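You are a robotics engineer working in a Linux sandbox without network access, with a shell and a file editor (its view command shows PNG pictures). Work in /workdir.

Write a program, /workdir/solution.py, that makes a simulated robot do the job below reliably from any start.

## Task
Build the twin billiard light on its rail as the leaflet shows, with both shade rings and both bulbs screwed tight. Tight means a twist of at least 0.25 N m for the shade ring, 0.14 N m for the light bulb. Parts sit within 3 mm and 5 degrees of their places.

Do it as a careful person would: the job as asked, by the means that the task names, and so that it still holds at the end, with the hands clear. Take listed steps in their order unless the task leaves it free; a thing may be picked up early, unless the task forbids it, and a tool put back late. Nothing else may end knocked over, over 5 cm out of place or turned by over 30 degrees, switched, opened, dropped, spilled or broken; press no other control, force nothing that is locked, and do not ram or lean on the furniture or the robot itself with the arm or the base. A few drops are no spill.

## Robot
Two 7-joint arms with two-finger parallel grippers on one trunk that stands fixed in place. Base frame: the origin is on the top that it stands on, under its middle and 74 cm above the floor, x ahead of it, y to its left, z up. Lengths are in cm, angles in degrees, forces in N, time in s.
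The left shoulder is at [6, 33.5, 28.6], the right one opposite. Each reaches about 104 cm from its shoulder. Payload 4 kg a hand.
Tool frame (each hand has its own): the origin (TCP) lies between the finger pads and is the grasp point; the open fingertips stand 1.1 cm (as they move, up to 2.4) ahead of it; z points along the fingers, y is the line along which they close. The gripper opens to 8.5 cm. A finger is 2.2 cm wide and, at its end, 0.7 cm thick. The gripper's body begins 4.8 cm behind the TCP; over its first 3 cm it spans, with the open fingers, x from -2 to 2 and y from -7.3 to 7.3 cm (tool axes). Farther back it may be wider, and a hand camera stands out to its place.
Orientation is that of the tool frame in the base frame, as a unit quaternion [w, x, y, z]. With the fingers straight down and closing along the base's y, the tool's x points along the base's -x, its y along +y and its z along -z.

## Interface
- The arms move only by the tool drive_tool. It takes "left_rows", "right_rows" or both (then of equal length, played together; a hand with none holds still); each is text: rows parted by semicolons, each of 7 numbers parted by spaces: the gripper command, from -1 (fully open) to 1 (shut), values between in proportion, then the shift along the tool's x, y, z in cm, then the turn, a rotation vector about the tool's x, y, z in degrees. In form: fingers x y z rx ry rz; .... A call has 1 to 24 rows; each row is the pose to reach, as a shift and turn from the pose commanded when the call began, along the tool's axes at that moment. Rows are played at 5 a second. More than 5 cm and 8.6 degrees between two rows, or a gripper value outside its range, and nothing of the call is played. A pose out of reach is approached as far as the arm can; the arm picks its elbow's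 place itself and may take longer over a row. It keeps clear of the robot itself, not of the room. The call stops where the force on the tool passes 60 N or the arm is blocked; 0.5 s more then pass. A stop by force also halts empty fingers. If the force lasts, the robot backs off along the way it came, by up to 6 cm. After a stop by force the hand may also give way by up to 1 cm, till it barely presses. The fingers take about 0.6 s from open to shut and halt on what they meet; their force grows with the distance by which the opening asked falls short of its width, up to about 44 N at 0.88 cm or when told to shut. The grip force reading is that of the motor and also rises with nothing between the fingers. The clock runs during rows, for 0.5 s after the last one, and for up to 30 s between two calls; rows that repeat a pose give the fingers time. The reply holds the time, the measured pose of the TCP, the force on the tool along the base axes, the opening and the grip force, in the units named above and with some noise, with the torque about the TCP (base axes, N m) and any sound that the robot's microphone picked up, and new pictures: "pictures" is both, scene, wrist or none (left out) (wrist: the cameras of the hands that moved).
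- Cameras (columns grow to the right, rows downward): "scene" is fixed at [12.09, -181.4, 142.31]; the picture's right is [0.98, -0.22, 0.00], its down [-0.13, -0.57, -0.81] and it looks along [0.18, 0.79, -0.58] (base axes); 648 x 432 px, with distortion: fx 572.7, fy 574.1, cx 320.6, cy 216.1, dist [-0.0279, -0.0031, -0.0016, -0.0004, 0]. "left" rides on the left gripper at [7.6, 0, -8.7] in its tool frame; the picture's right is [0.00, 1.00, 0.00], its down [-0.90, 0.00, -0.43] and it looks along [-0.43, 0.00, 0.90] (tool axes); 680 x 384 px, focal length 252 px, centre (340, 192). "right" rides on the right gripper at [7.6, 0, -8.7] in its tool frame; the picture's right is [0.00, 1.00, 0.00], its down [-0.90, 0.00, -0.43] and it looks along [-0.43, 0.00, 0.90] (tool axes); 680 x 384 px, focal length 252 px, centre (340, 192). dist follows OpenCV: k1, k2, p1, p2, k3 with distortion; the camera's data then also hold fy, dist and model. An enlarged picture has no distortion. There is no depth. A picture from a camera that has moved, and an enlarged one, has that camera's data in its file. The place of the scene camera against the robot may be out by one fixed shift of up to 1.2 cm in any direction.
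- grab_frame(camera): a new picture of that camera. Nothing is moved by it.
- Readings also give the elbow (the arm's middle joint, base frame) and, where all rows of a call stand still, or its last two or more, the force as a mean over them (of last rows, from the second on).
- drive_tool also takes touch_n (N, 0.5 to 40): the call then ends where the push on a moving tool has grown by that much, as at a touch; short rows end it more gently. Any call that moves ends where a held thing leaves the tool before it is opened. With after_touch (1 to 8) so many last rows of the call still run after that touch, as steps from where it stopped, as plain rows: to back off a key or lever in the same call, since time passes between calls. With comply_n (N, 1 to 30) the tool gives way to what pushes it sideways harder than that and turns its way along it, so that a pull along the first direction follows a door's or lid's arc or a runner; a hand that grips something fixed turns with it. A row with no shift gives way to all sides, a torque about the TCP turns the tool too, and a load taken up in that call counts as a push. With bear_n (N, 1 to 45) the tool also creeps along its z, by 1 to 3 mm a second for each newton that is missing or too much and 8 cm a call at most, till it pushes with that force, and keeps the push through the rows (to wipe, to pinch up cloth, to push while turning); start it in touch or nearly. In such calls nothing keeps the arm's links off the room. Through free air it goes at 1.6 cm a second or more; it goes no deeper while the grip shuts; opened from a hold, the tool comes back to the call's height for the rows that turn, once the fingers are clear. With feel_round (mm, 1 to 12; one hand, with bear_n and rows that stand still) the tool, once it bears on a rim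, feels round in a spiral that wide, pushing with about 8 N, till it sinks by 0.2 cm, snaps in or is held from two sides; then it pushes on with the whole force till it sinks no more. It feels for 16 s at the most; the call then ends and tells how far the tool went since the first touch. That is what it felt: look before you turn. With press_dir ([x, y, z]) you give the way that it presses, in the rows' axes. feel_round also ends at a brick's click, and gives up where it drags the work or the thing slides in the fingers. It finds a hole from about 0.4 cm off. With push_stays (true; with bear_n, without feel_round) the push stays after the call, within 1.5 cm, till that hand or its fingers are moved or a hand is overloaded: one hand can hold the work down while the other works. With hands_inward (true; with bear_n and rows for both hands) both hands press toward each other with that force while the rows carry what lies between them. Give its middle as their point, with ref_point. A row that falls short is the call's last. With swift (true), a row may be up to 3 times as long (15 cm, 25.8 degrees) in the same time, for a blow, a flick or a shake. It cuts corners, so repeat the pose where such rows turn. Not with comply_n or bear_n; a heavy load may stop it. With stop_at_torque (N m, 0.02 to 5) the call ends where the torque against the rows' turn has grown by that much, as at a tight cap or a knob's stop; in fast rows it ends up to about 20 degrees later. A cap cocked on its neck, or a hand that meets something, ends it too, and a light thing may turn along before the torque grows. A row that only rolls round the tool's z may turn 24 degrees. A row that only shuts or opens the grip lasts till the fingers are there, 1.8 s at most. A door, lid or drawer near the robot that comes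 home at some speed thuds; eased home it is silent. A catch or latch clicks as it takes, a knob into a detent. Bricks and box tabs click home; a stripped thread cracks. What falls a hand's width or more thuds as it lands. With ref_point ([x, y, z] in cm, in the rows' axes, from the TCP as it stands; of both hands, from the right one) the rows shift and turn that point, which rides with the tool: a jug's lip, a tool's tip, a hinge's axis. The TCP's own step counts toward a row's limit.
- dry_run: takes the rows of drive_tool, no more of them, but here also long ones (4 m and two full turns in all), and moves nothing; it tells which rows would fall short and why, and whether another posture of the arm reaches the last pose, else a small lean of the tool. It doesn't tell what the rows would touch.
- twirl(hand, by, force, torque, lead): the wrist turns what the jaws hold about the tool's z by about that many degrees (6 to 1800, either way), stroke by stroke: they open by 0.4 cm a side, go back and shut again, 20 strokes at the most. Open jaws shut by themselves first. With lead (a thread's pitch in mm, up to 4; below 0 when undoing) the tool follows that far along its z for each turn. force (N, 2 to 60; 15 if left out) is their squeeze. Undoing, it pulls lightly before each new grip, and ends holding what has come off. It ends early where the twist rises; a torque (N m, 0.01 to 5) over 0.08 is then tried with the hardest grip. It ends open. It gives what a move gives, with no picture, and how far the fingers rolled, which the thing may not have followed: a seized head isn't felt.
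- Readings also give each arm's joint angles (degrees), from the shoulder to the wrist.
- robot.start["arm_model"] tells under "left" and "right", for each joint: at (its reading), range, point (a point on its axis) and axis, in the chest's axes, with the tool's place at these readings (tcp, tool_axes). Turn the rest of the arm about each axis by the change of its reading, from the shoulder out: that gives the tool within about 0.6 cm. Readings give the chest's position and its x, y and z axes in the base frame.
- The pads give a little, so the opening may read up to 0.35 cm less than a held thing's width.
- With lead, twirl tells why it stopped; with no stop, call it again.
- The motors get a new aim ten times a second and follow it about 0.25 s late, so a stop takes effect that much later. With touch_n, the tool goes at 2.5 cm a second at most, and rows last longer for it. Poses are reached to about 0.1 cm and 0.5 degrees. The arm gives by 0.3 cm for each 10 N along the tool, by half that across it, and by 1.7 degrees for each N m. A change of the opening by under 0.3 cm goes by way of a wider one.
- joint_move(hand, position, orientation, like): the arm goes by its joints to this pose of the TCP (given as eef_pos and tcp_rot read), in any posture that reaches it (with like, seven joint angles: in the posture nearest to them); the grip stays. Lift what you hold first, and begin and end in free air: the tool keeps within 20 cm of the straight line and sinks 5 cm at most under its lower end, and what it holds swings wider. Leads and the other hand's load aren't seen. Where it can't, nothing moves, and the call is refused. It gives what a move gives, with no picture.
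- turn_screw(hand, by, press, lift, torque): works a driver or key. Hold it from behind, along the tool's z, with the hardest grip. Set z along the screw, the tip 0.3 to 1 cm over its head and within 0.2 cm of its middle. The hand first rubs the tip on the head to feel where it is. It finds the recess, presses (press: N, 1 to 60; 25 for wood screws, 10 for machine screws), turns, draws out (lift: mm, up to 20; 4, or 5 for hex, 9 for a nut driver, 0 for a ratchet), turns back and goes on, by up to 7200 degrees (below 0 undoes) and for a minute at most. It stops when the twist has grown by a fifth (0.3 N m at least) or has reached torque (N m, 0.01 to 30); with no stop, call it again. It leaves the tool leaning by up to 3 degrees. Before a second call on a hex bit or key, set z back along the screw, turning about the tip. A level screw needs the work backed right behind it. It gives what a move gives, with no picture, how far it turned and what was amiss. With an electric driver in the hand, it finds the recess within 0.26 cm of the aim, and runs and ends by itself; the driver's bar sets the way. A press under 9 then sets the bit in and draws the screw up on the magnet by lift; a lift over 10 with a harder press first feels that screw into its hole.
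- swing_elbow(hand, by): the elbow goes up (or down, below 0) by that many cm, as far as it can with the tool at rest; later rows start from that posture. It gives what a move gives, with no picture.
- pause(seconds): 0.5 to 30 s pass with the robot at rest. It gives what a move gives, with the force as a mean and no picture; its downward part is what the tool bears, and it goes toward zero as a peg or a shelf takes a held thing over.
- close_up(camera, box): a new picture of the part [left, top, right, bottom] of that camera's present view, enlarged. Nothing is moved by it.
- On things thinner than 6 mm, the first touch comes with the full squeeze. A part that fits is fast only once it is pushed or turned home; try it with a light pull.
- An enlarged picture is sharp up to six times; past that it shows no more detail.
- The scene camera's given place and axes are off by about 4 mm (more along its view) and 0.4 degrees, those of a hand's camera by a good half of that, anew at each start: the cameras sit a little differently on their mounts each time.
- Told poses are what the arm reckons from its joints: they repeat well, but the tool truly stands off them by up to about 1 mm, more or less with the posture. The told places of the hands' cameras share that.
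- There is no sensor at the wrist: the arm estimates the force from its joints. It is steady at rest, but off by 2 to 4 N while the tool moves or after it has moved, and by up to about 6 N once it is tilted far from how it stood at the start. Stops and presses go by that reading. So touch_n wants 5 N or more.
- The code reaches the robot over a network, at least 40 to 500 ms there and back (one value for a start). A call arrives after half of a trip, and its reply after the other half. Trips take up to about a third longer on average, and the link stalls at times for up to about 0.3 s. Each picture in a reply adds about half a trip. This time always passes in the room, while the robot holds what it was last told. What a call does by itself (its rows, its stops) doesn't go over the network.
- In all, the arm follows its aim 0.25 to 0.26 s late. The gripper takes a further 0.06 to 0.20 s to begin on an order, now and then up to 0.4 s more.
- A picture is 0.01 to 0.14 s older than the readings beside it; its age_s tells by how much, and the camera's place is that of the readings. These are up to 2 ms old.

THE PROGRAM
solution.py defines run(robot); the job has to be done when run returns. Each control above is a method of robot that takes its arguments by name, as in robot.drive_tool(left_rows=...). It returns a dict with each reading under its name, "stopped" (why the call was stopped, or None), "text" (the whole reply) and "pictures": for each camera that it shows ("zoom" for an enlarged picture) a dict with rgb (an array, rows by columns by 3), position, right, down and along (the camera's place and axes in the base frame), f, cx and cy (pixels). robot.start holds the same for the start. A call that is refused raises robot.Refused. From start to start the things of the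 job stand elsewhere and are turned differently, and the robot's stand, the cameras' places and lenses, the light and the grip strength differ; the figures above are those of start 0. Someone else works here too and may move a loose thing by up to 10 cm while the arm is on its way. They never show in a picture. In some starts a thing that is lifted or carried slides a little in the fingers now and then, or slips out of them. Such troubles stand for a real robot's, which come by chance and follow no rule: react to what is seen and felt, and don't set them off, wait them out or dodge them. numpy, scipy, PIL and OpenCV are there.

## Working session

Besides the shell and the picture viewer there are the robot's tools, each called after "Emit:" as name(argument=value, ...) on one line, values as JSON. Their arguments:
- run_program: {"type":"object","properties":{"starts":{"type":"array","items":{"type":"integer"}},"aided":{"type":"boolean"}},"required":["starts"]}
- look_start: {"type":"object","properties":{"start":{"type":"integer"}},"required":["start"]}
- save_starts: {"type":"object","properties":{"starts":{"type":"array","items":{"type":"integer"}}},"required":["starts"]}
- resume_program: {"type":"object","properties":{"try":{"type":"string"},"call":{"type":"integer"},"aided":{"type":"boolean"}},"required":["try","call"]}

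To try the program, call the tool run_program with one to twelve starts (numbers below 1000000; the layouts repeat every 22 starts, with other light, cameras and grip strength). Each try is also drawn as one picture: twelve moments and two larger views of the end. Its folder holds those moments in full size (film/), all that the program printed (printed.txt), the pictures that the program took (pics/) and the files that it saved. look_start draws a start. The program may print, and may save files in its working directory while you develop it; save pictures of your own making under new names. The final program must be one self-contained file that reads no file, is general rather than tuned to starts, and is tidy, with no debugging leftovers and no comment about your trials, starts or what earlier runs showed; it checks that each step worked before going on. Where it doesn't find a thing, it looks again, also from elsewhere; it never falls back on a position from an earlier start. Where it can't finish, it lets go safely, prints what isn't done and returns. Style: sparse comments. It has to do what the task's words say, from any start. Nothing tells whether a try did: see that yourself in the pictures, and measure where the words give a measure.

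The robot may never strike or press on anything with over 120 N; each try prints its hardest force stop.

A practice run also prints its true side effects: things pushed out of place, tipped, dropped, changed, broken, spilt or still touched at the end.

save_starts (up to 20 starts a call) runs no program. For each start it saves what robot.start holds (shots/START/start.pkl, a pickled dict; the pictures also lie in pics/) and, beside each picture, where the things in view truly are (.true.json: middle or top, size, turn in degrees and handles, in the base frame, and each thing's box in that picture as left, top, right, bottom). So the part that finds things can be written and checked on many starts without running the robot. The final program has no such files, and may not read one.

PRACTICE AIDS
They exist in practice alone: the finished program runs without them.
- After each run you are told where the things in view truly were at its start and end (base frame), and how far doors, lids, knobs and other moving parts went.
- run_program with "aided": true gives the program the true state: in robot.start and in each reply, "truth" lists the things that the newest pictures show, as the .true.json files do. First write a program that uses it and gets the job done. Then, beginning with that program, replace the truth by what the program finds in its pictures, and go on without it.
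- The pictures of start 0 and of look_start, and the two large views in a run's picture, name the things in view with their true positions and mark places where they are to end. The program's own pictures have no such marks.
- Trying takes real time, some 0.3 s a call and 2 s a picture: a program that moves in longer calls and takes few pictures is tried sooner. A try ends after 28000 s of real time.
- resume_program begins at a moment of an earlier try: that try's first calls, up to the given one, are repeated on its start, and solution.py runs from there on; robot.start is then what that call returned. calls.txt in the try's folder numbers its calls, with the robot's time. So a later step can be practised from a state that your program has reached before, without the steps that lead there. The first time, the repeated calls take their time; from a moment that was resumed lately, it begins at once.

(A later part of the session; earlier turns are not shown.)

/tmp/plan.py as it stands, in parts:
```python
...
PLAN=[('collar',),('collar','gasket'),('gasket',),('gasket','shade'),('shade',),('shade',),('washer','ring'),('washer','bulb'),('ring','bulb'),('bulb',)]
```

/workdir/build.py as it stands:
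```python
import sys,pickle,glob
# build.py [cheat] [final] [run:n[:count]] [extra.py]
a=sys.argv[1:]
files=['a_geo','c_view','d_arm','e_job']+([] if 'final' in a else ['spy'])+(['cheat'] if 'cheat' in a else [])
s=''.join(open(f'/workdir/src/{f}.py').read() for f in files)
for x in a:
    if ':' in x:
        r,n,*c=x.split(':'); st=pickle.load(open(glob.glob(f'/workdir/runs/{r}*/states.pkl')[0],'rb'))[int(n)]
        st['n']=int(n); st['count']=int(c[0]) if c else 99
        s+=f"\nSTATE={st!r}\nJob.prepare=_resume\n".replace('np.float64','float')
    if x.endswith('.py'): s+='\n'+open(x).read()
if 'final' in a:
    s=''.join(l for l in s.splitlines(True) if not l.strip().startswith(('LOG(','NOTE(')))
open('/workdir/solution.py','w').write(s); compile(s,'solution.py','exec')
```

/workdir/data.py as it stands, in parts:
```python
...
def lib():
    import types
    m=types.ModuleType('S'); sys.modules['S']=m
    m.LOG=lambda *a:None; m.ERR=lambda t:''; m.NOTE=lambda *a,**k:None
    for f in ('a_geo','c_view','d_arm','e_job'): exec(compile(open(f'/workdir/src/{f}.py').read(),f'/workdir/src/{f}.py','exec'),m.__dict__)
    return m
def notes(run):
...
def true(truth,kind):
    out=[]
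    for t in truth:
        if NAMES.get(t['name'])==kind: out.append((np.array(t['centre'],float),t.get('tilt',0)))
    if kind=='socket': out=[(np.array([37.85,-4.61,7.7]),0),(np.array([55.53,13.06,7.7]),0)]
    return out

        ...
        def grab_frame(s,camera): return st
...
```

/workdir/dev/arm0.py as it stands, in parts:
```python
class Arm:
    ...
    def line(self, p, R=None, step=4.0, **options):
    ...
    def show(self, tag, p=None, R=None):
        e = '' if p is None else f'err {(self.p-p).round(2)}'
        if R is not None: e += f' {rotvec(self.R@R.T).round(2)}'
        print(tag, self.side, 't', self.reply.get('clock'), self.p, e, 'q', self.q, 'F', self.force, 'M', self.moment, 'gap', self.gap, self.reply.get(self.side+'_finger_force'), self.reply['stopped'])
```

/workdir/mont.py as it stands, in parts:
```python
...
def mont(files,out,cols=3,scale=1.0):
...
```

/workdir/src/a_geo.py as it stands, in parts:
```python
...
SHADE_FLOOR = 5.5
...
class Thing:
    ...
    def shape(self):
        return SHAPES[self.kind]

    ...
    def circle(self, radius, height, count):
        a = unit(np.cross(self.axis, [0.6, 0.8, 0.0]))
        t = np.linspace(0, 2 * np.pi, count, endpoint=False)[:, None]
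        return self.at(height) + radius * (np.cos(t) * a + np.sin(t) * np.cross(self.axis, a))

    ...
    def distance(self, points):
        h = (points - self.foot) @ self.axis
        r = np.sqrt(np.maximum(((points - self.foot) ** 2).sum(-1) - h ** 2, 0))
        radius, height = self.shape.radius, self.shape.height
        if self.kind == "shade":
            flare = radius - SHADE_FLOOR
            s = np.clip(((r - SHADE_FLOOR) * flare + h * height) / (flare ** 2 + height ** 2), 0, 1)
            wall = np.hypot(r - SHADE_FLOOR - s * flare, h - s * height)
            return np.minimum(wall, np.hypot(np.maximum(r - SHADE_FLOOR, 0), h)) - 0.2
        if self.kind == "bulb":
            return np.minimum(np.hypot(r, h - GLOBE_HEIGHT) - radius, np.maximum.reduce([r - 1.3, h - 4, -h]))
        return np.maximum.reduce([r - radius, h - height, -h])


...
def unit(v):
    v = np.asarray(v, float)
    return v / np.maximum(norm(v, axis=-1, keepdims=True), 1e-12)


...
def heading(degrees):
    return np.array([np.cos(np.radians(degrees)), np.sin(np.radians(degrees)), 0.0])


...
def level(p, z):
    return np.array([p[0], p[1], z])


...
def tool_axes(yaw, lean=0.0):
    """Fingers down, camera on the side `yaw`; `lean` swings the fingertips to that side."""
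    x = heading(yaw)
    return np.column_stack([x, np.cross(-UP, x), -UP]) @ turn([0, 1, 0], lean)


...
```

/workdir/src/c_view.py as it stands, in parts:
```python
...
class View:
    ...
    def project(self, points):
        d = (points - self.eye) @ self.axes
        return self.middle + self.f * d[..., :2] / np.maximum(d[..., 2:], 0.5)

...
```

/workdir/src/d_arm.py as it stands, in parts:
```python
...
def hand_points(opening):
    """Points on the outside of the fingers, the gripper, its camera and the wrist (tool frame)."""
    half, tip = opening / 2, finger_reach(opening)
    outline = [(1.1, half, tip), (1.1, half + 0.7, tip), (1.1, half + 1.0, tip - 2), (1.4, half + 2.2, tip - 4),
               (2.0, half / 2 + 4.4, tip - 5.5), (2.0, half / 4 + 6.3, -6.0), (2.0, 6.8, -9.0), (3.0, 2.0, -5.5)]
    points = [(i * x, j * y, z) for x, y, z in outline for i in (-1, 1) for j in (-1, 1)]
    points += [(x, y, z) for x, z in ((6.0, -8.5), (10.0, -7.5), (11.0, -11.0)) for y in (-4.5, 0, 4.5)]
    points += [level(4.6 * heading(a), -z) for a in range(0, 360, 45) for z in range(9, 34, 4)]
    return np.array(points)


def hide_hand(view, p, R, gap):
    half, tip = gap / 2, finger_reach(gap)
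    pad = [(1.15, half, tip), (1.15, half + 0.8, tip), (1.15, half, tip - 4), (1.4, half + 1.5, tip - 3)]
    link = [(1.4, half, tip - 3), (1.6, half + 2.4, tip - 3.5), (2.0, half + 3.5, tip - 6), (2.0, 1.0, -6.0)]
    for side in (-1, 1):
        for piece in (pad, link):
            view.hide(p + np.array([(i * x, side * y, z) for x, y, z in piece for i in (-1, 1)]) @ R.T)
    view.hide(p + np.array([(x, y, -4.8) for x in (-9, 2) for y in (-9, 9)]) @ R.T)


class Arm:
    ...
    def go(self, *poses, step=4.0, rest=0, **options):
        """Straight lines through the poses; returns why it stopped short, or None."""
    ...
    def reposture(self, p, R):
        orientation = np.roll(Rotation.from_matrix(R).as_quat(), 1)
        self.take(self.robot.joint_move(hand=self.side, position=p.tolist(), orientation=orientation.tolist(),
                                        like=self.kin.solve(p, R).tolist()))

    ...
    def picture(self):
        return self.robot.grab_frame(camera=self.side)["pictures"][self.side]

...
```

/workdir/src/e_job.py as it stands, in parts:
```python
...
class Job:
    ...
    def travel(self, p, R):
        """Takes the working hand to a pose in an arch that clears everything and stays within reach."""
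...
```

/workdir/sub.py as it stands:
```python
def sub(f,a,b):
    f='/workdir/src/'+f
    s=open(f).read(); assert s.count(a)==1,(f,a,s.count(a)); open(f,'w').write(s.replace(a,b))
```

View /workdir/runs/023_start6/film.png

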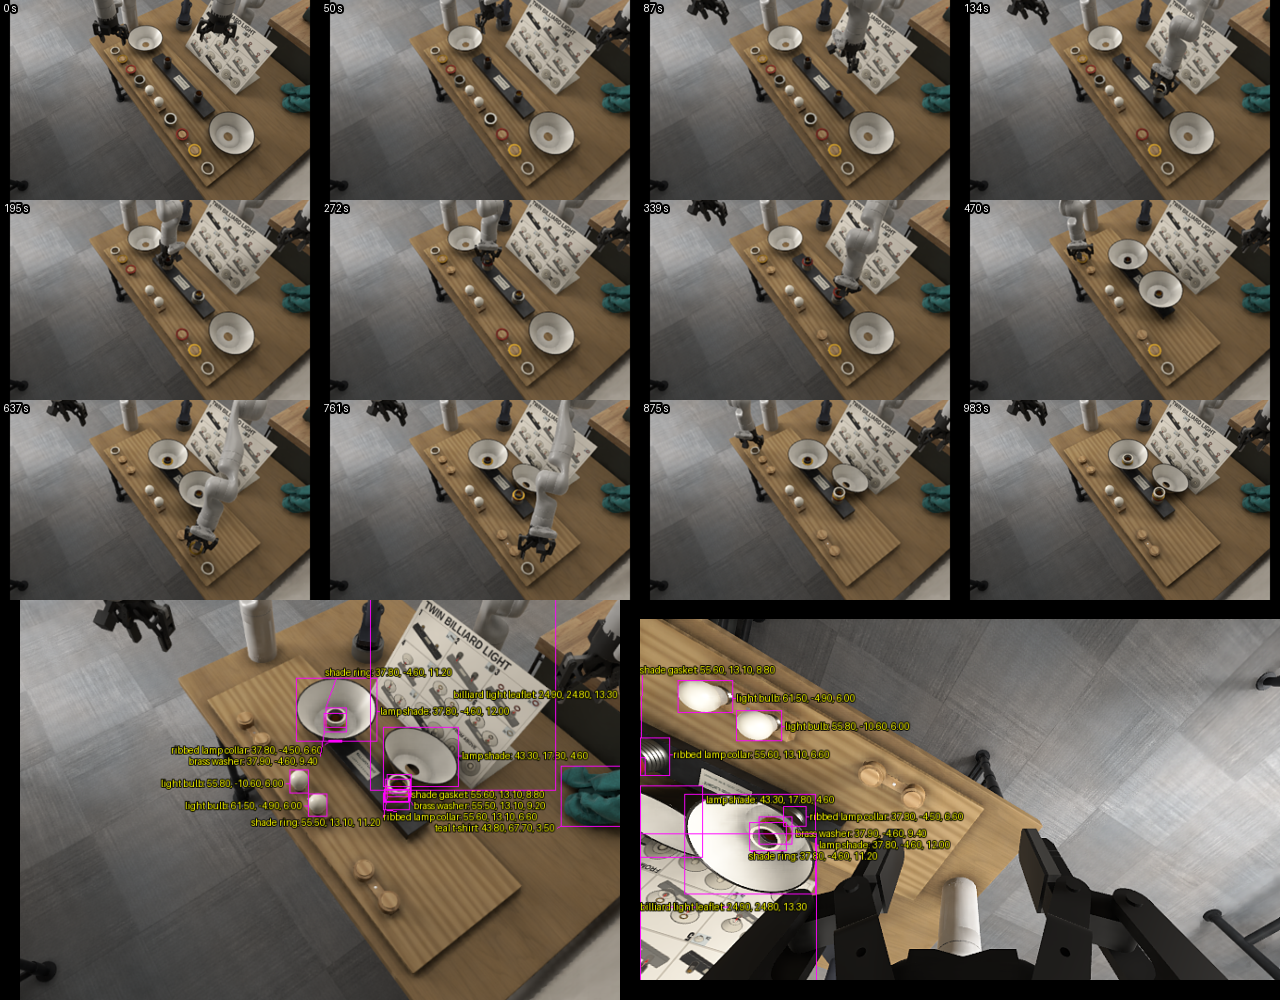

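```bash
cd /workdir && cat > /tmp/hull.py <<'EOF'
def _build(self):
    arm=self.arms[0]
    arm.go((level(arm.p,38),arm.R))
    arm.reposture(np.array([50,-45,30.]),tool_axes(0))
    out=[]
    for op,yaw in ((8.5,0),(6.9,45),(6.9,90),(3.0,-90),(6.9,-45),(6.9,0)):
        arm.opening=op
        self.travel(np.array([50,-45,22.]),tool_axes(yaw))
        sc=self.robot.grab_frame(camera='scene')['pictures']['scene'] if not out else sc
        v=View(sc,np.zeros(6)); uv=v.project(arm.p+np.array([[x,0,z] for x in (-16,16) for z in (-3,24)]))
        pic=self.robot.close_up(camera='scene',box=[int(max(0,x)) for x in (*uv.min(0),*uv.max(0))])['pictures']['zoom']
        out.append((pic,arm.p,arm.R,arm.gap))
    pickle.dump(out,open('hull.pkl','wb')); self.todo=[]
Job.build=_build
EOF
python build.py /tmp/hull.py
```

```text
(no output)
```

Emit:
run_program(starts=[10], aided=true)

```text
start 10: the program ran to its end; ended at 38 s after 20 calls; force stops 0; side effects: none; picture: runs/024_start10/film.png
truly, at the start (base frame, cm): ribbed lamp collar middle [49.1, -17.3, 3.6], turned 135.0 degrees; shade gasket middle [42.8, -23.7, 4.4], turned 135.0 degrees; lamp shade middle [21.6, -20.2, 4.7], turned 135.0 degrees; brass washer middle [36.4, -30.1, 4.3], turned 135.0 degrees; ribbed lamp collar middle [68.2, 1.8, 3.6], turned 135.0 degrees; shade gasket middle [74.6, 8.1, 4.4], turned 135.0 degrees; lamp shade middle [71.1, 29.3, 4.7], turned 135.0 degrees; brass washer middle [81.0, 14.5, 4.3], turned 135.0 degrees; shade ring middle [30.1, -36.4, 2.4], turned 135.0 degrees; light bulb middle [55.9, -10.6, 6.0], turned 135.0 degrees; shade ring middle [87.3, 20.9, 2.4], turned 135.0 degrees; light bulb middle [61.5, -5.0, 6.0], turned 135.0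 degrees; teal t-shirt middle [43.8, 67.7, 3.5], its own corners (two of the hem, then the upper outer ends) [[46.4, 73.7, 0.1], [46.1, 66.8, 0.1], [35.6, 61.0, 0.1], [39.4, 68.8, 0.1]], the middle of its top edge [41.2, 68.1, 7.7], 17% lying open; light rail middle [46.7, 4.2, 6.2], turned 45.0 degrees; lamp work board middle [50.6, 0.4, 2.3], turned 45.0 degrees
truly, at the end (base frame, cm): ribbed lamp collar middle [49.1, -17.3, 3.6], turned 135.0 degrees; shade gasket middle [42.8, -23.7, 4.4], turned 135.0 degrees; lamp shade middle [21.6, -20.2, 4.7], turned 135.0 degrees; brass washer middle [36.4, -30.1, 4.3], turned 135.0 degrees; ribbed lamp collar middle [68.2, 1.8, 3.6], turned 135.0 degrees; shade gasket middle [74.6, 8.1, 4.4], turned 135.0 degrees; lamp shade middle [71.1, 29.3, 4.7], turned 135.0 degrees; brass washer middle [81.0, 14.5, 4.3], turned 135.0 degrees; shade ring middle [30.1, -36.4, 2.4], turned 135.0 degrees; light bulb middle [55.9, -10.6, 6.0], turned 135.0 degrees; shade ring middle [87.3, 20.9, 2.4], turned 135.0 degrees; light bulb middle [61.5, -5.0, 6.0], turned 135.0 degrees; teal t-shirt middle [43.8, 67.7, 3.5], its own corners (two of the hem, then the upper outer ends) [[46.4, 73.7, 0.1], [46.1, 66.8, 0.1], [35.6, 61.0, 0.1], [39.4, 68.8, 0.1]], the middle of its top edge [41.2, 68.1, 7.7], 17% lying open
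The light is built; both rings and both bulbs are tight.
```

```bash
cd /workdir && cat > dev/hull.py <<'EOF'
import sys; sys.path.insert(0,'/workdir')
from data import *; from mont import mont; import cv2
S=lib(); H=pickle.load(open(glob.glob('/workdir/runs/024*/hull.pkl')[0],'rb'))
ims=[]
for pic,p,R,gap in H[1:5]+H[5:]:
    v=S.View(pic,np.zeros(6))
    # rectify onto the vertical plane through the TCP that faces the camera
    a=S.unit(np.cross(p-v.eye,S.UP)); k=16
    X,Z=np.meshgrid(np.arange(-14*k,14*k)/k,np.arange(24*k,-4*k,-1)/k)
    uv=v.project(p+X[...,None]*a+Z[...,None]*S.UP).astype(np.float32)
    im=cv2.remap(pic['rgb'],uv[...,0],uv[...,1],cv2.INTER_LINEAR)
    im=(255*(im/255)**0.6).astype(np.uint8)
    n=np.cross(S.UP,a)
    for q in p+S.hand_points(gap)@R.T:
        d=q-v.eye; w=v.eye+d*((p-v.eye)@n)/(d@n)-p
        cv2.circle(im,(int((w@a+14)*k),int((24-w[2])*k)),1,(255,0,0),-1)
    for z in range(0,24,5): cv2.line(im,(0,(24-z)*k),(12,(24-z)*k),(0,255,0))
    for x in range(-10,11,5): cv2.line(im,((x+14)*k,0),((x+14)*k,12),(0,255,0))
    ims.append(im)
mont(ims,'/tmp/m.png',3,1)
EOF
python dev/hull.py
```

```text
(no output)
```

View /tmp/m.png

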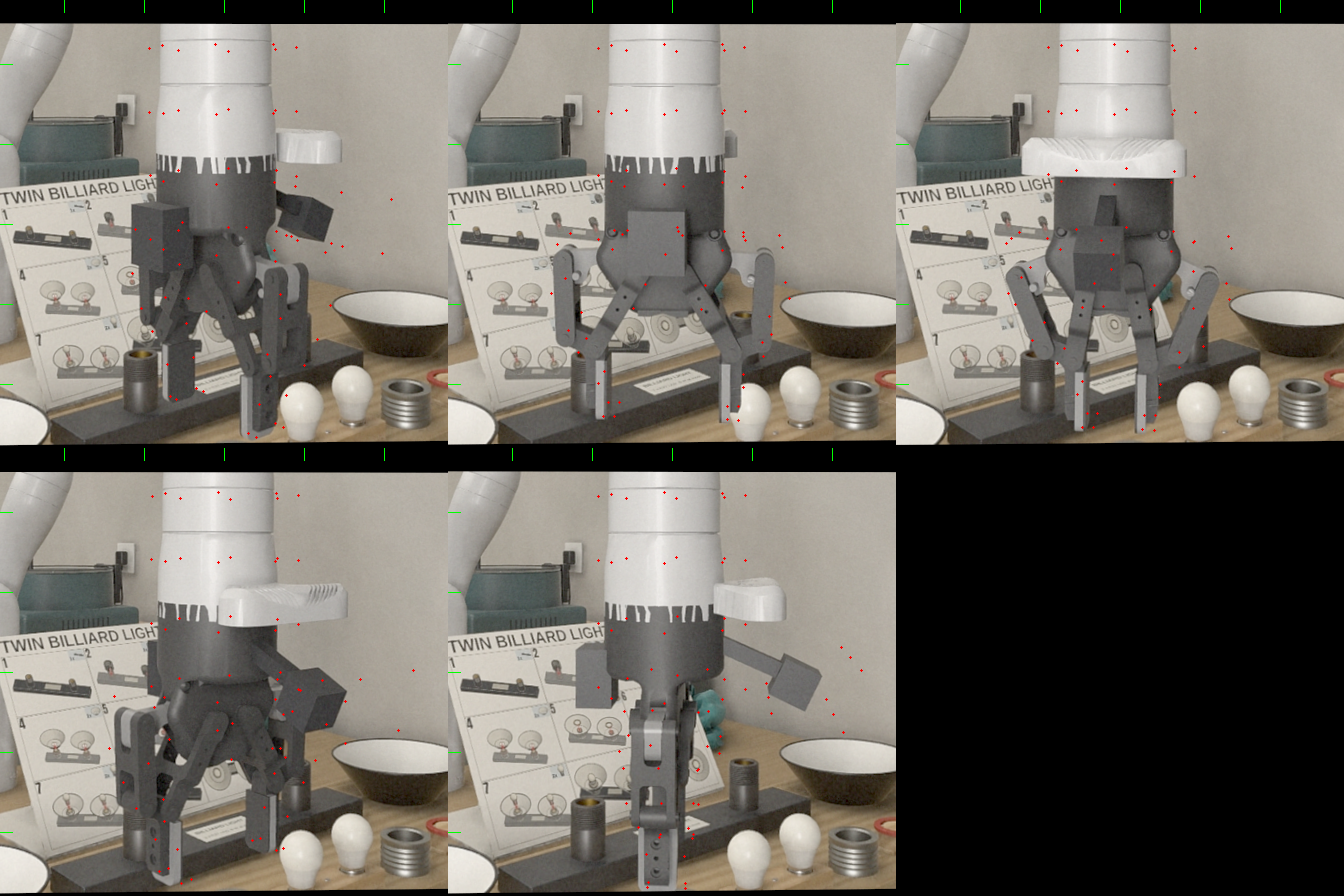

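```bash
cd /workdir && cat > /tmp/e.py <<'EOF'
import sys; sys.path.insert(0,'/workdir')
from sub import sub
s=open('/workdir/src/d_arm.py').read()
a=s.index("    outline = [(1.1, half, tip)"); b=s.index("def hide_hand")
s=s[:a]+'''    fingers = [(1.1, half, tip), (1.1, half + 0.75, tip), (1.1, half + 1.25, tip - 1), (1.1, half + 1.6, tip - 3),
               (1.4, half + 3.1, tip - 4.3), (1.9, half / 2 + 5.1, tip - 6.3), (1.9, 6.9, -7.8), (2.0, 2.0, -4.8)]
    housings = [(-5.4, 1.7, -8.1), (-5.4, 1.7, -12.2), (6.5, 1.3, -9.0), (9.0, 1.3, -8.0), (9.8, 1.3, -10.3),
                (3.5, 4.6, -13.5), (7.3, 4.6, -13.5), (7.3, 1.5, -13.5), (7.3, 4.6, -16.3)]
    points = [(x, side * y, z) for x, y, z in fingers + [(-x, y, z) for x, y, z in fingers] + housings for side in (-1, 1)]
    return np.array(points + [level(4.0 * heading(a), -z) for a in range(0, 360, 45) for z in range(10, 31, 5)])


'''+s[b:]
open('/workdir/src/d_arm.py','w').write(s)
sub('a_geo.py','''            flare = radius - SHADE_FLOOR
            s = np.clip(((r - SHADE_FLOOR) * flare + h * height) / (flare ** 2 + height ** 2), 0, 1)
            wall = np.hypot(r - SHADE_FLOOR - s * flare, h - s * height)
            return np.minimum(wall, np.hypot(np.maximum(r - SHADE_FLOOR, 0), h)) - 0.2
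''','''            # The wall counts as thick, so that no path slips through it between two samples.
            inward, upward = unit([height, radius - SHADE_FLOOR])
            over = np.minimum(h, upward * h - inward * (r - SHADE_FLOOR))
            return np.maximum.reduce([over - 0.2, -over - 1.6, r - radius, h - height])
''')
EOF
python /tmp/e.py
g(){ ./ev $1 '^(socket|survey|calib)' | sed -n "/$2/,\$p" | head -$3 | sed 's/np.float64//g; s/, True//g; s/ \[[^]]*\]$//' | cut -c1-190; }; W=300 g 023_start7 "FORCED SLIP washer" 22; echo; W=300 g 023_start0 "FORCED" 16
```

```text
FORCED SLIP washer 15
TROUBLE the right arm stopped: the held thing left the tool
search washer [34.75 -7.77 0. ] [([35.1, -8.4, 10.5], 29, (0.81)), ([35.1, -8.4, 10.5], 29, (0.81)), ([35.1, -8.4, 10.5], 31, (0.8)), ([35.1, -8.3, 10.6], 21, (0.79))] TRUE [35.2 -8.4 10.7] 
choose washer right 14.2 [35.61 -7.59 12.35] yaw 55 z [-0.36 -0.52 -0.78] 5.8 False
confirm washer [0.05 0.06 0.13] 0.83 ERR [-0.07 0.1 -0.03] tilt 29/28
confirm washer [-0.06 -0.04 -0.01] 0.87 ERR [-0.12 0.06 -0.04] tilt 29/28
confirm washer [0.12 0.06 0.5 ] 0.87 ERR [-0.1 0.02 -0.04] tilt 34/32
choose washer right 8.5 [35.86 -7.32 12.83] yaw 55 z [-0.23 -0.33 -0.92] 5.8 False
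confirm washer [-0.01 -0.1 -0.56] 0.87 ERR [-0.02 0.01 -0.1 ] tilt 41/27
confirm washer [-0.01 -0.03 -0. ] 0.85 ERR [-0.03 -0.01 -0.1 ] tilt 30/27
confirm washer [0.03 0.05 0.07] 0.89 ERR [0. 0.04 -0.04] tilt 29/27
TROUBLE the fingers missed the washer
search washer [35.2 -8.36 0. ] [([34.9, -8.1, 10.6], 25, (0.82)), ([34.8, -8.2, 10.5], 28, (0.82)), ([34.8, -8.2, 10.5], 31, (0.8)), ([34.9, -8.1, 10.8], 27, (0.75))] ERR [0.3 -0.16 -0.04] t
choose washer right 15.1 [35.39 -7.56 12.53] yaw 67 z [-0.37 -0.52 -0.77] 5.8 False
confirm washer [0.02 -0. 0.05] 0.82 ERR [-0.03 0.07 -0.07] tilt 29/28
confirm washer [0.01 0.02 0.02] 0.86 ERR [-0.02 0.08 -0.05] tilt 29/28
confirm washer [0. 0.09 0.42] 0.87 ERR [-0.02 0.07 -0.03] tilt 33/31
choose washer right 8.7 [35.64 -7.18 12.77] yaw 48 z [-0.26 -0.29 -0.92] 5.8 False
confirm washer [-0.03 -0.11 -0.47] 0.87 ERR [-0.04 0.06 -0.09] tilt 40/28
confirm washer [0.01 0.02 0.04] 0.86 ERR [-0.03 0.08 -0.06] tilt 30/28
confirm washer [0. 0.05 0.03] 0.89 ERR [-0.03 0.13 -0.03] tilt 28/28
TROUBLE the fingers missed the washer

FORCED SLIP collar 8
TROUBLE the left arm stopped: the held thing left the tool
search collar [51.09 14.16 0. ] [([46.2, 27.0, 2.9], 44, (0.65)), ([44.0, 24.7, 3.0], 44, (0.65)), ([45.6, 21.5, 6.5], 45, (0.58)), ([44.5, 19.7, 7.0], 45, (0.56))] TRUE [52.3 10.6 7.6] tilt
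TROUBLE the collar lies where no hand can take it
search collar [46.21 27. 0. ] [([64.1, 22.9, 4.7], 47, (0.64)), ([46.7, 7.0, 8.6], 65, (0.54)), ([61.8, 26.8, 4.8], 48, (0.51)), ([48.0, 7.1, 7.6], 72, (0.47))] TRUE [52.3 10.6 7.6] tilt 90
choose collar left 16.9 [64.77 24.16 6.33] yaw -8 z [-0.07 -0.63 -0.77] 5.8 False
confirm collar [-0.57 -0.01 0.05] 0.23 TRUE [52.3 10.6 7.6] tilt 90
confirm collar [0.06 -0.53 0.38] 0.2 TRUE [52.3 10.6 7.6] tilt 90
TROUBLE the collar isn't where it was
search collar [64.07 22.91 0. ] [([48.6, 27.5, 17.9], 80, (0.5)), ([47.0, 23.0, 11.1], 59, (0.47)), ([80.6, 21.2, 5.1], 70, (0.46)), ([82.5, 29.1, 8.0], 58, (0.45))] TRUE [52.3 10.6 7.6] til
search collar [70.66 31.17 0. ] [([51.3, 29.1, 17.3], 61, (0.54)), ([63.0, 21.3, 9.4], 93, (0.51)), ([63.4, 39.4, 3.7], 76, (0.51)), ([53.7, 29.3, 12.3], 60, (0.49))] TRUE [52.3 10.6 7.6] ti
search collar [53.73 14.16 0. ] [([50.3, 6.4, 7.5], 80, (0.67)), ([49.5, 5.1, 5.2], 79, (0.64)), ([52.7, 2.8, 5.2], 79, (0.61)), ([46.5, 6.5, 4.9], 96, (0.61))] TRUE [52.3 10.6 7.6] tilt 90
choose collar left 8.7 [51.48 5.21 8.28] yaw -47 z [-0.23 0.24 -0.94] 5.8 False
confirm collar [-0.25 0.06 0.19] 0.25 TRUE [52.3 10.6 7.6] tilt 90
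confirm collar [-0.68 0.6 0.77] 0.11 TRUE [52.3 10.6 7.6] tilt 90
TROUBLE the collar isn't where it was
```

```bash
cd /workdir && cat > dev/show.py <<'EOF'
import sys; sys.path.insert(0,'/workdir')
from data import *; from mont import mont
# show.py run:call:count ...
ims=[]
for a in sys.argv[1:]:
    r,c,k=a.split(':'); N=[n for n in notes(r) if n.get('file') and n['n']>=int(c)][:int(k)]
    print(r,[(n['n'],n['by']) for n in N]); ims+=[n['file'] for n in N]
mont(ims,'/tmp/m.png',3,0.62)
EOF
for s in 0 7 8 9; do grep -A1 "^search" runs/023_start$s/log.txt >/dev/null; python - <<EOF
import sys; sys.path.insert(0,'/workdir')
from data import *
print($s,[(n['n'],n['state']['things'][n['state']['todo'][0][0]][0][:2]) for n in notes('023_start$s') if n['tag']=='search'])
EOF
done
```

```text
0 [(74, 'co'), (85, 'co'), (103, 'co'), (113, 'co'), (124, 'co'), (142, 'co'), (154, 'co'), (183, 'co'), (200, 'co')]
7 [(208, 'ga'), (333, 'wa'), (363, 'wa'), (393, 'wa'), (444, 'wa'), (495, 'wa'), (546, 'wa'), (597, 'wa'), (626, 'wa'), (650, 'wa'), (673, 'wa'), (701, 'wa'), (721, 'wa'), (742, 'wa'), (762, 'wa'), (794, 'bu'), (855, 'bu'), (948, 'bu'), (991, 'bu'), (1030, 'bu'), (1069, 'bu'), (1111, 'bu')]
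8 [(294, 'ri'), (320, 'ri'), (380, 'bu'), (486, 'bu'), (496, 'bu'), (546, 'bu'), (564, 'bu'), (581, 'bu'), (599, 'bu'), (616, 'bu'), (634, 'bu')]
9 [(98, 'co'), (323, 'bu'), (386, 'bu'), (396, 'bu'), (406, 'bu'), (417, 'bu'), (442, 'bu'), (452, 'bu'), (462, 'bu'), (473, 'bu'), (482, 'bu'), (493, 'bu'), (503, 'bu'), (557, 'bu'), (566, 'bu'), (574, 'bu'), (585, 'bu'), (595, 'bu'), (606, 'bu'), (614, 'bu'), (623, 'bu'), (643, 'bu'), (652, 'bu'), (661, 'bu'), (671, 'bu'), (679, 'bu'), (690, 'bu'), (701, 'bu'), (710, 'bu'), (718, 'bu'), (739, 'bu'), (748, 'bu'), (756, 'bu'), (765, 'bu'), (775, 'bu'), (786, 'bu'), (794, 'bu'), (803, 'bu'), (811, 'bu')]
```

```bash
cd /workdir && python dev/show.py 023_start0:66:3 023_start7:325:1 023_start7:335:2 023_start8:478:3 023_start9:378:3
```

```text
023_start0 [(67, 'search'), (69, 'search'), (72, 'search')]
023_start7 [(327, 'search')]
023_start7 [(335, 'glance'), (336, 'confirm')]
023_start8 [(478, 'search'), (481, 'search'), (483, 'search')]
023_start9 [(378, 'search'), (381, 'search'), (383, 'search')]
```

View /tmp/m.png

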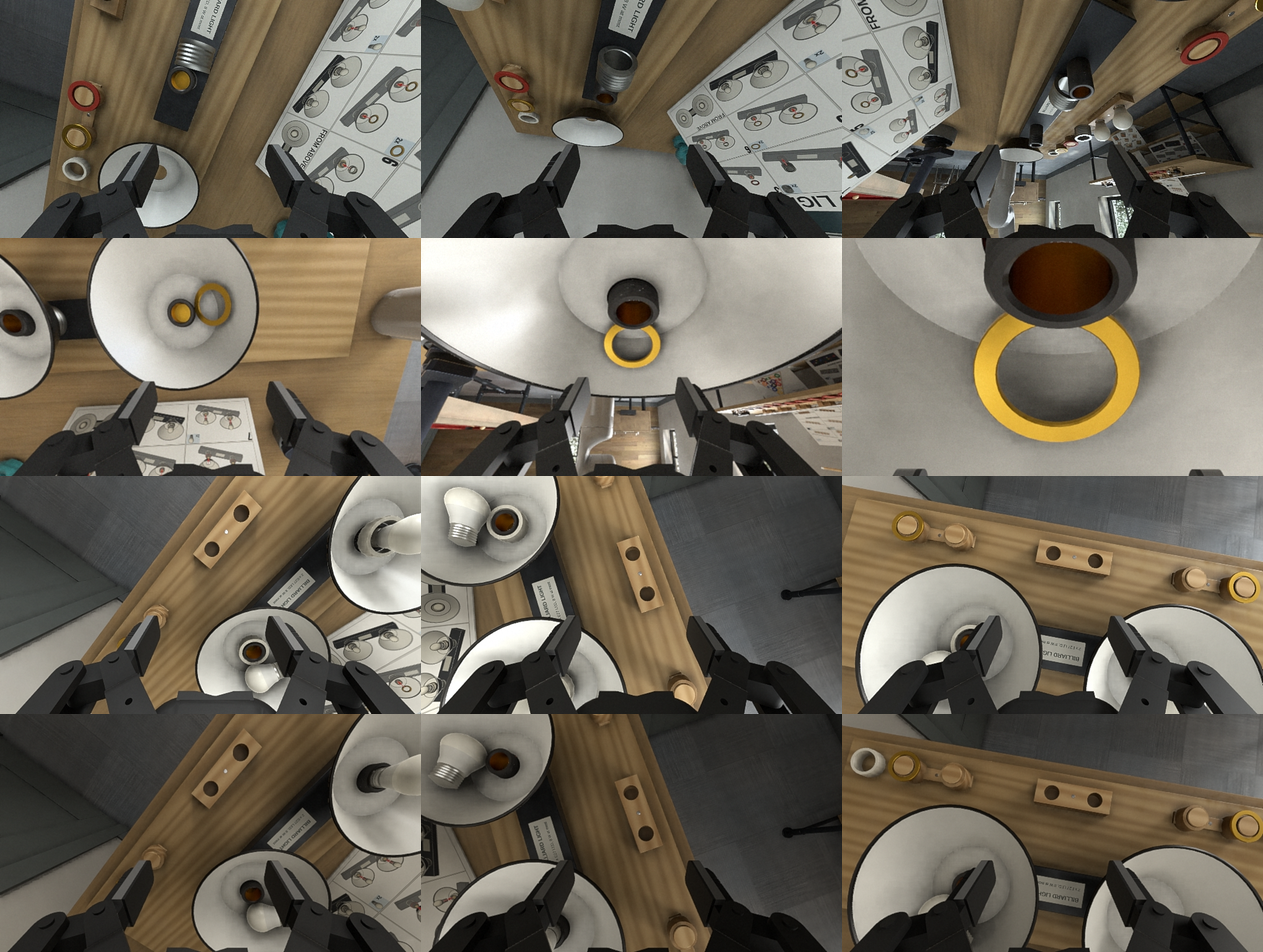

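```bash
cd /workdir
g(){ ./ev $1 '^(survey|calib|FIT)' | tac | sed "/FORCED SLIP bulb/q" | tac | head -$2 | sed 's/np.float64//g; s/, True//g; s/ \[[^]]*\]$//' | sed -E 's/(\)\)), \(\[.*\] (TRUE|ERR)/\1 \2/' | cut -c1-170; }; W=400 g 023_start8 12; echo;  W=400 g 023_start7 60 | grep -v "^confirm" | head -14; for s in 7 8 9; do W=400 ./ev 023_start$s | grep -m1 "^search bulb" | sed -E 's/np.float64//g; s/(\)), \(\[.*\] (TRUE|ERR)/\1 \2/'; done
```

```text
FORCED SLIP bulb 13
TROUBLE the left arm stopped: the held thing left the tool
search bulb [61.56 -5.04 0. ] [([55.1, 8.5, 14.5], 57, (0.42)) TRUE [53.6 16.9 11.7] tilt 90
search bulb [65.08 2.77 0. ] [([55.2, 17.5, 11.6], 129, (0.64)) TRUE [53.6 16.9 11.7] tilt 90
choose bulb left 32.7 [55.22 17.1 13.24] yaw -88 z [-0.01 0.26 -0.97] 4.5 True
confirm bulb [-0.01 -0.02 0.06] 0.74 TRUE [53.6 16.9 11.7] tilt 90
confirm bulb [0.01 0. -0.05] 0.75 TRUE [53.6 16.9 11.7] tilt 90
confirm bulb [0.26 0.26 0.13] 0.79 TRUE [54. 17. 11.3] tilt 74
choose bulb left 32.9 [55.46 17.18 13.41] yaw -91 z [0. 0.34 -0.94] 4.5 True
confirm bulb [0.04 -0.07 0.1 ] 0.76 TRUE [54.1 16.9 11.4] tilt 74
confirm bulb [-0.01 -0.05 0.04] 0.76 TRUE [54.1 16.9 11.4] tilt 74
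confirm bulb [0.11 0.13 -0.14] 0.77 TRUE [54.1 17. 11.3] tilt 75

FORCED SLIP bulb 12
TROUBLE the left arm stopped: the held thing left the tool
search bulb [61.52 -4.88 0. ] [([48.6, 7.9, 6.8], 9, (0.66)) TRUE [50. 8.8 6.6] tilt 80
choose bulb left 18.5 [48.88 8.28 8.49] yaw -97 z [-0.18 -0.24 -0.95] 4.5 False
choose bulb left 21.9 [48.49 9.26 8.49] yaw -99 z [-0.17 -0.34 -0.93] 4.5 False
choose bulb left 29.1 [47.89 9.03 7.46] yaw -66 z [0.2 -0.61 -0.77] 4.5 False
choose bulb left 16.6 [48.48 8.5 8.42] yaw -104 z [-0.14 -0.3 -0.94] 4.5 False
held bulb [-0.17 0.08 0.01] 0.68 8.1 slid [-0.03 0.53 -1.31] 0.65 9.8 -0.015 TRUE [49.2 9.1 9.6] tilt 81
socket [-0.04 -0. -0. ] 0.93
held bulb [-0.01 -0. -0.1 ] 0.74 0.2 slid [1.62 -0.94 0.32] 0.65 19.9 0.004 TRUE [54.7 14.6 17.5] tilt 78
held bulb [-0.01 0.01 0.09] 0.74 0.2 slid [1.69 -0.92 0.46] 0.63 20.6 0.007 TRUE [54.7 14.6 16.6] tilt 78
put bulb
inspect bulb [0.68 -0.41 -0.76] 0.45 askew [1.52 -0.25 -2.26] 13 0.62 0.104 TRUE [54.9 14.3 12.4] tilt 86
choose bulb left 1.7 [55.87 12.79 13.01] yaw -26 z [-0.11 0.1 -0.99] 4.5 False
search bulb [55.85 -10.39 0. ] [([61.5, -4.9, 7.7], 33, (0.78), False) TRUE [61.5 -5. 6. ] tilt 0
search bulb [55.92 -10.67 0. ] [([61.5, -5.0, 7.8], 22, (0.8), False) TRUE [61.5 -5. 6. ] tilt 0
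search bulb [55.87 -10.6 0. ] [([61.5, -4.9, 7.7], 18, (0.8), False) TRUE [49.6 -9.4 5.6] tilt 0
```

```bash
cd /workdir; cat > /tmp/p.py <<'EOF'
import sys; sys.path.insert(0,'/workdir')
from data import *; from mont import mont; import cv2
S=lib(); H=pickle.load(open(glob.glob('/workdir/runs/024*/hull.pkl')[0],'rb'))
ims=[]
def rect(v,c,axis,k=44):
    a=S.unit(np.cross(c-v.eye,axis))
    X,Z=np.meshgrid(np.arange(-4*k,4*k)/k,np.arange(5*k,-5*k,-1)/k)
    uv=v.project(c+X[...,None]*a+Z[...,None]*axis).astype(np.float32)
    im=cv2.remap(v.picture['rgb'],uv[...,0],uv[...,1],cv2.INTER_CUBIC)
    for z in range(0,11): cv2.line(im,(0,z*k),(12,z*k),(0,255,0))
    for x in range(0,9): cv2.line(im,(x*k,0),(x*k,12),(0,255,0))
    return im
v=S.View(H[5][0],np.zeros(6)); ims.append(rect(v,np.array([67.3,1.8,2.7]),S.UP))
N=notes('023_start8')
for n in [n for n in N if n['by']=='confirm' and 496<n['n']<520][:1]+[n for n in N if n['by']=='confirm' and 380<n['n']<420][:2]:
    print(n['n'],true(n['truth'],'bulb')); im=pic(n)['rgb']; w=im.shape[1]; ims.append(im[:,w//2-180:w//2+180].copy())
mont(ims,'/tmp/m.png',4,1)
EOF
python /tmp/p.py
```

```text
499 [(array([37.9, -4.6, 13.2]), 0), (array([53.6, 16.9, 11.7]), 90)]
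383 [(array([47.1, -8.4,  3.6]), 80), (array([61.5, -5. ,  6. ]), 0)]
385 [(array([47.1, -8.4,  3.6]), 80), (array([61.5, -5. ,  6. ]), 0)]
```

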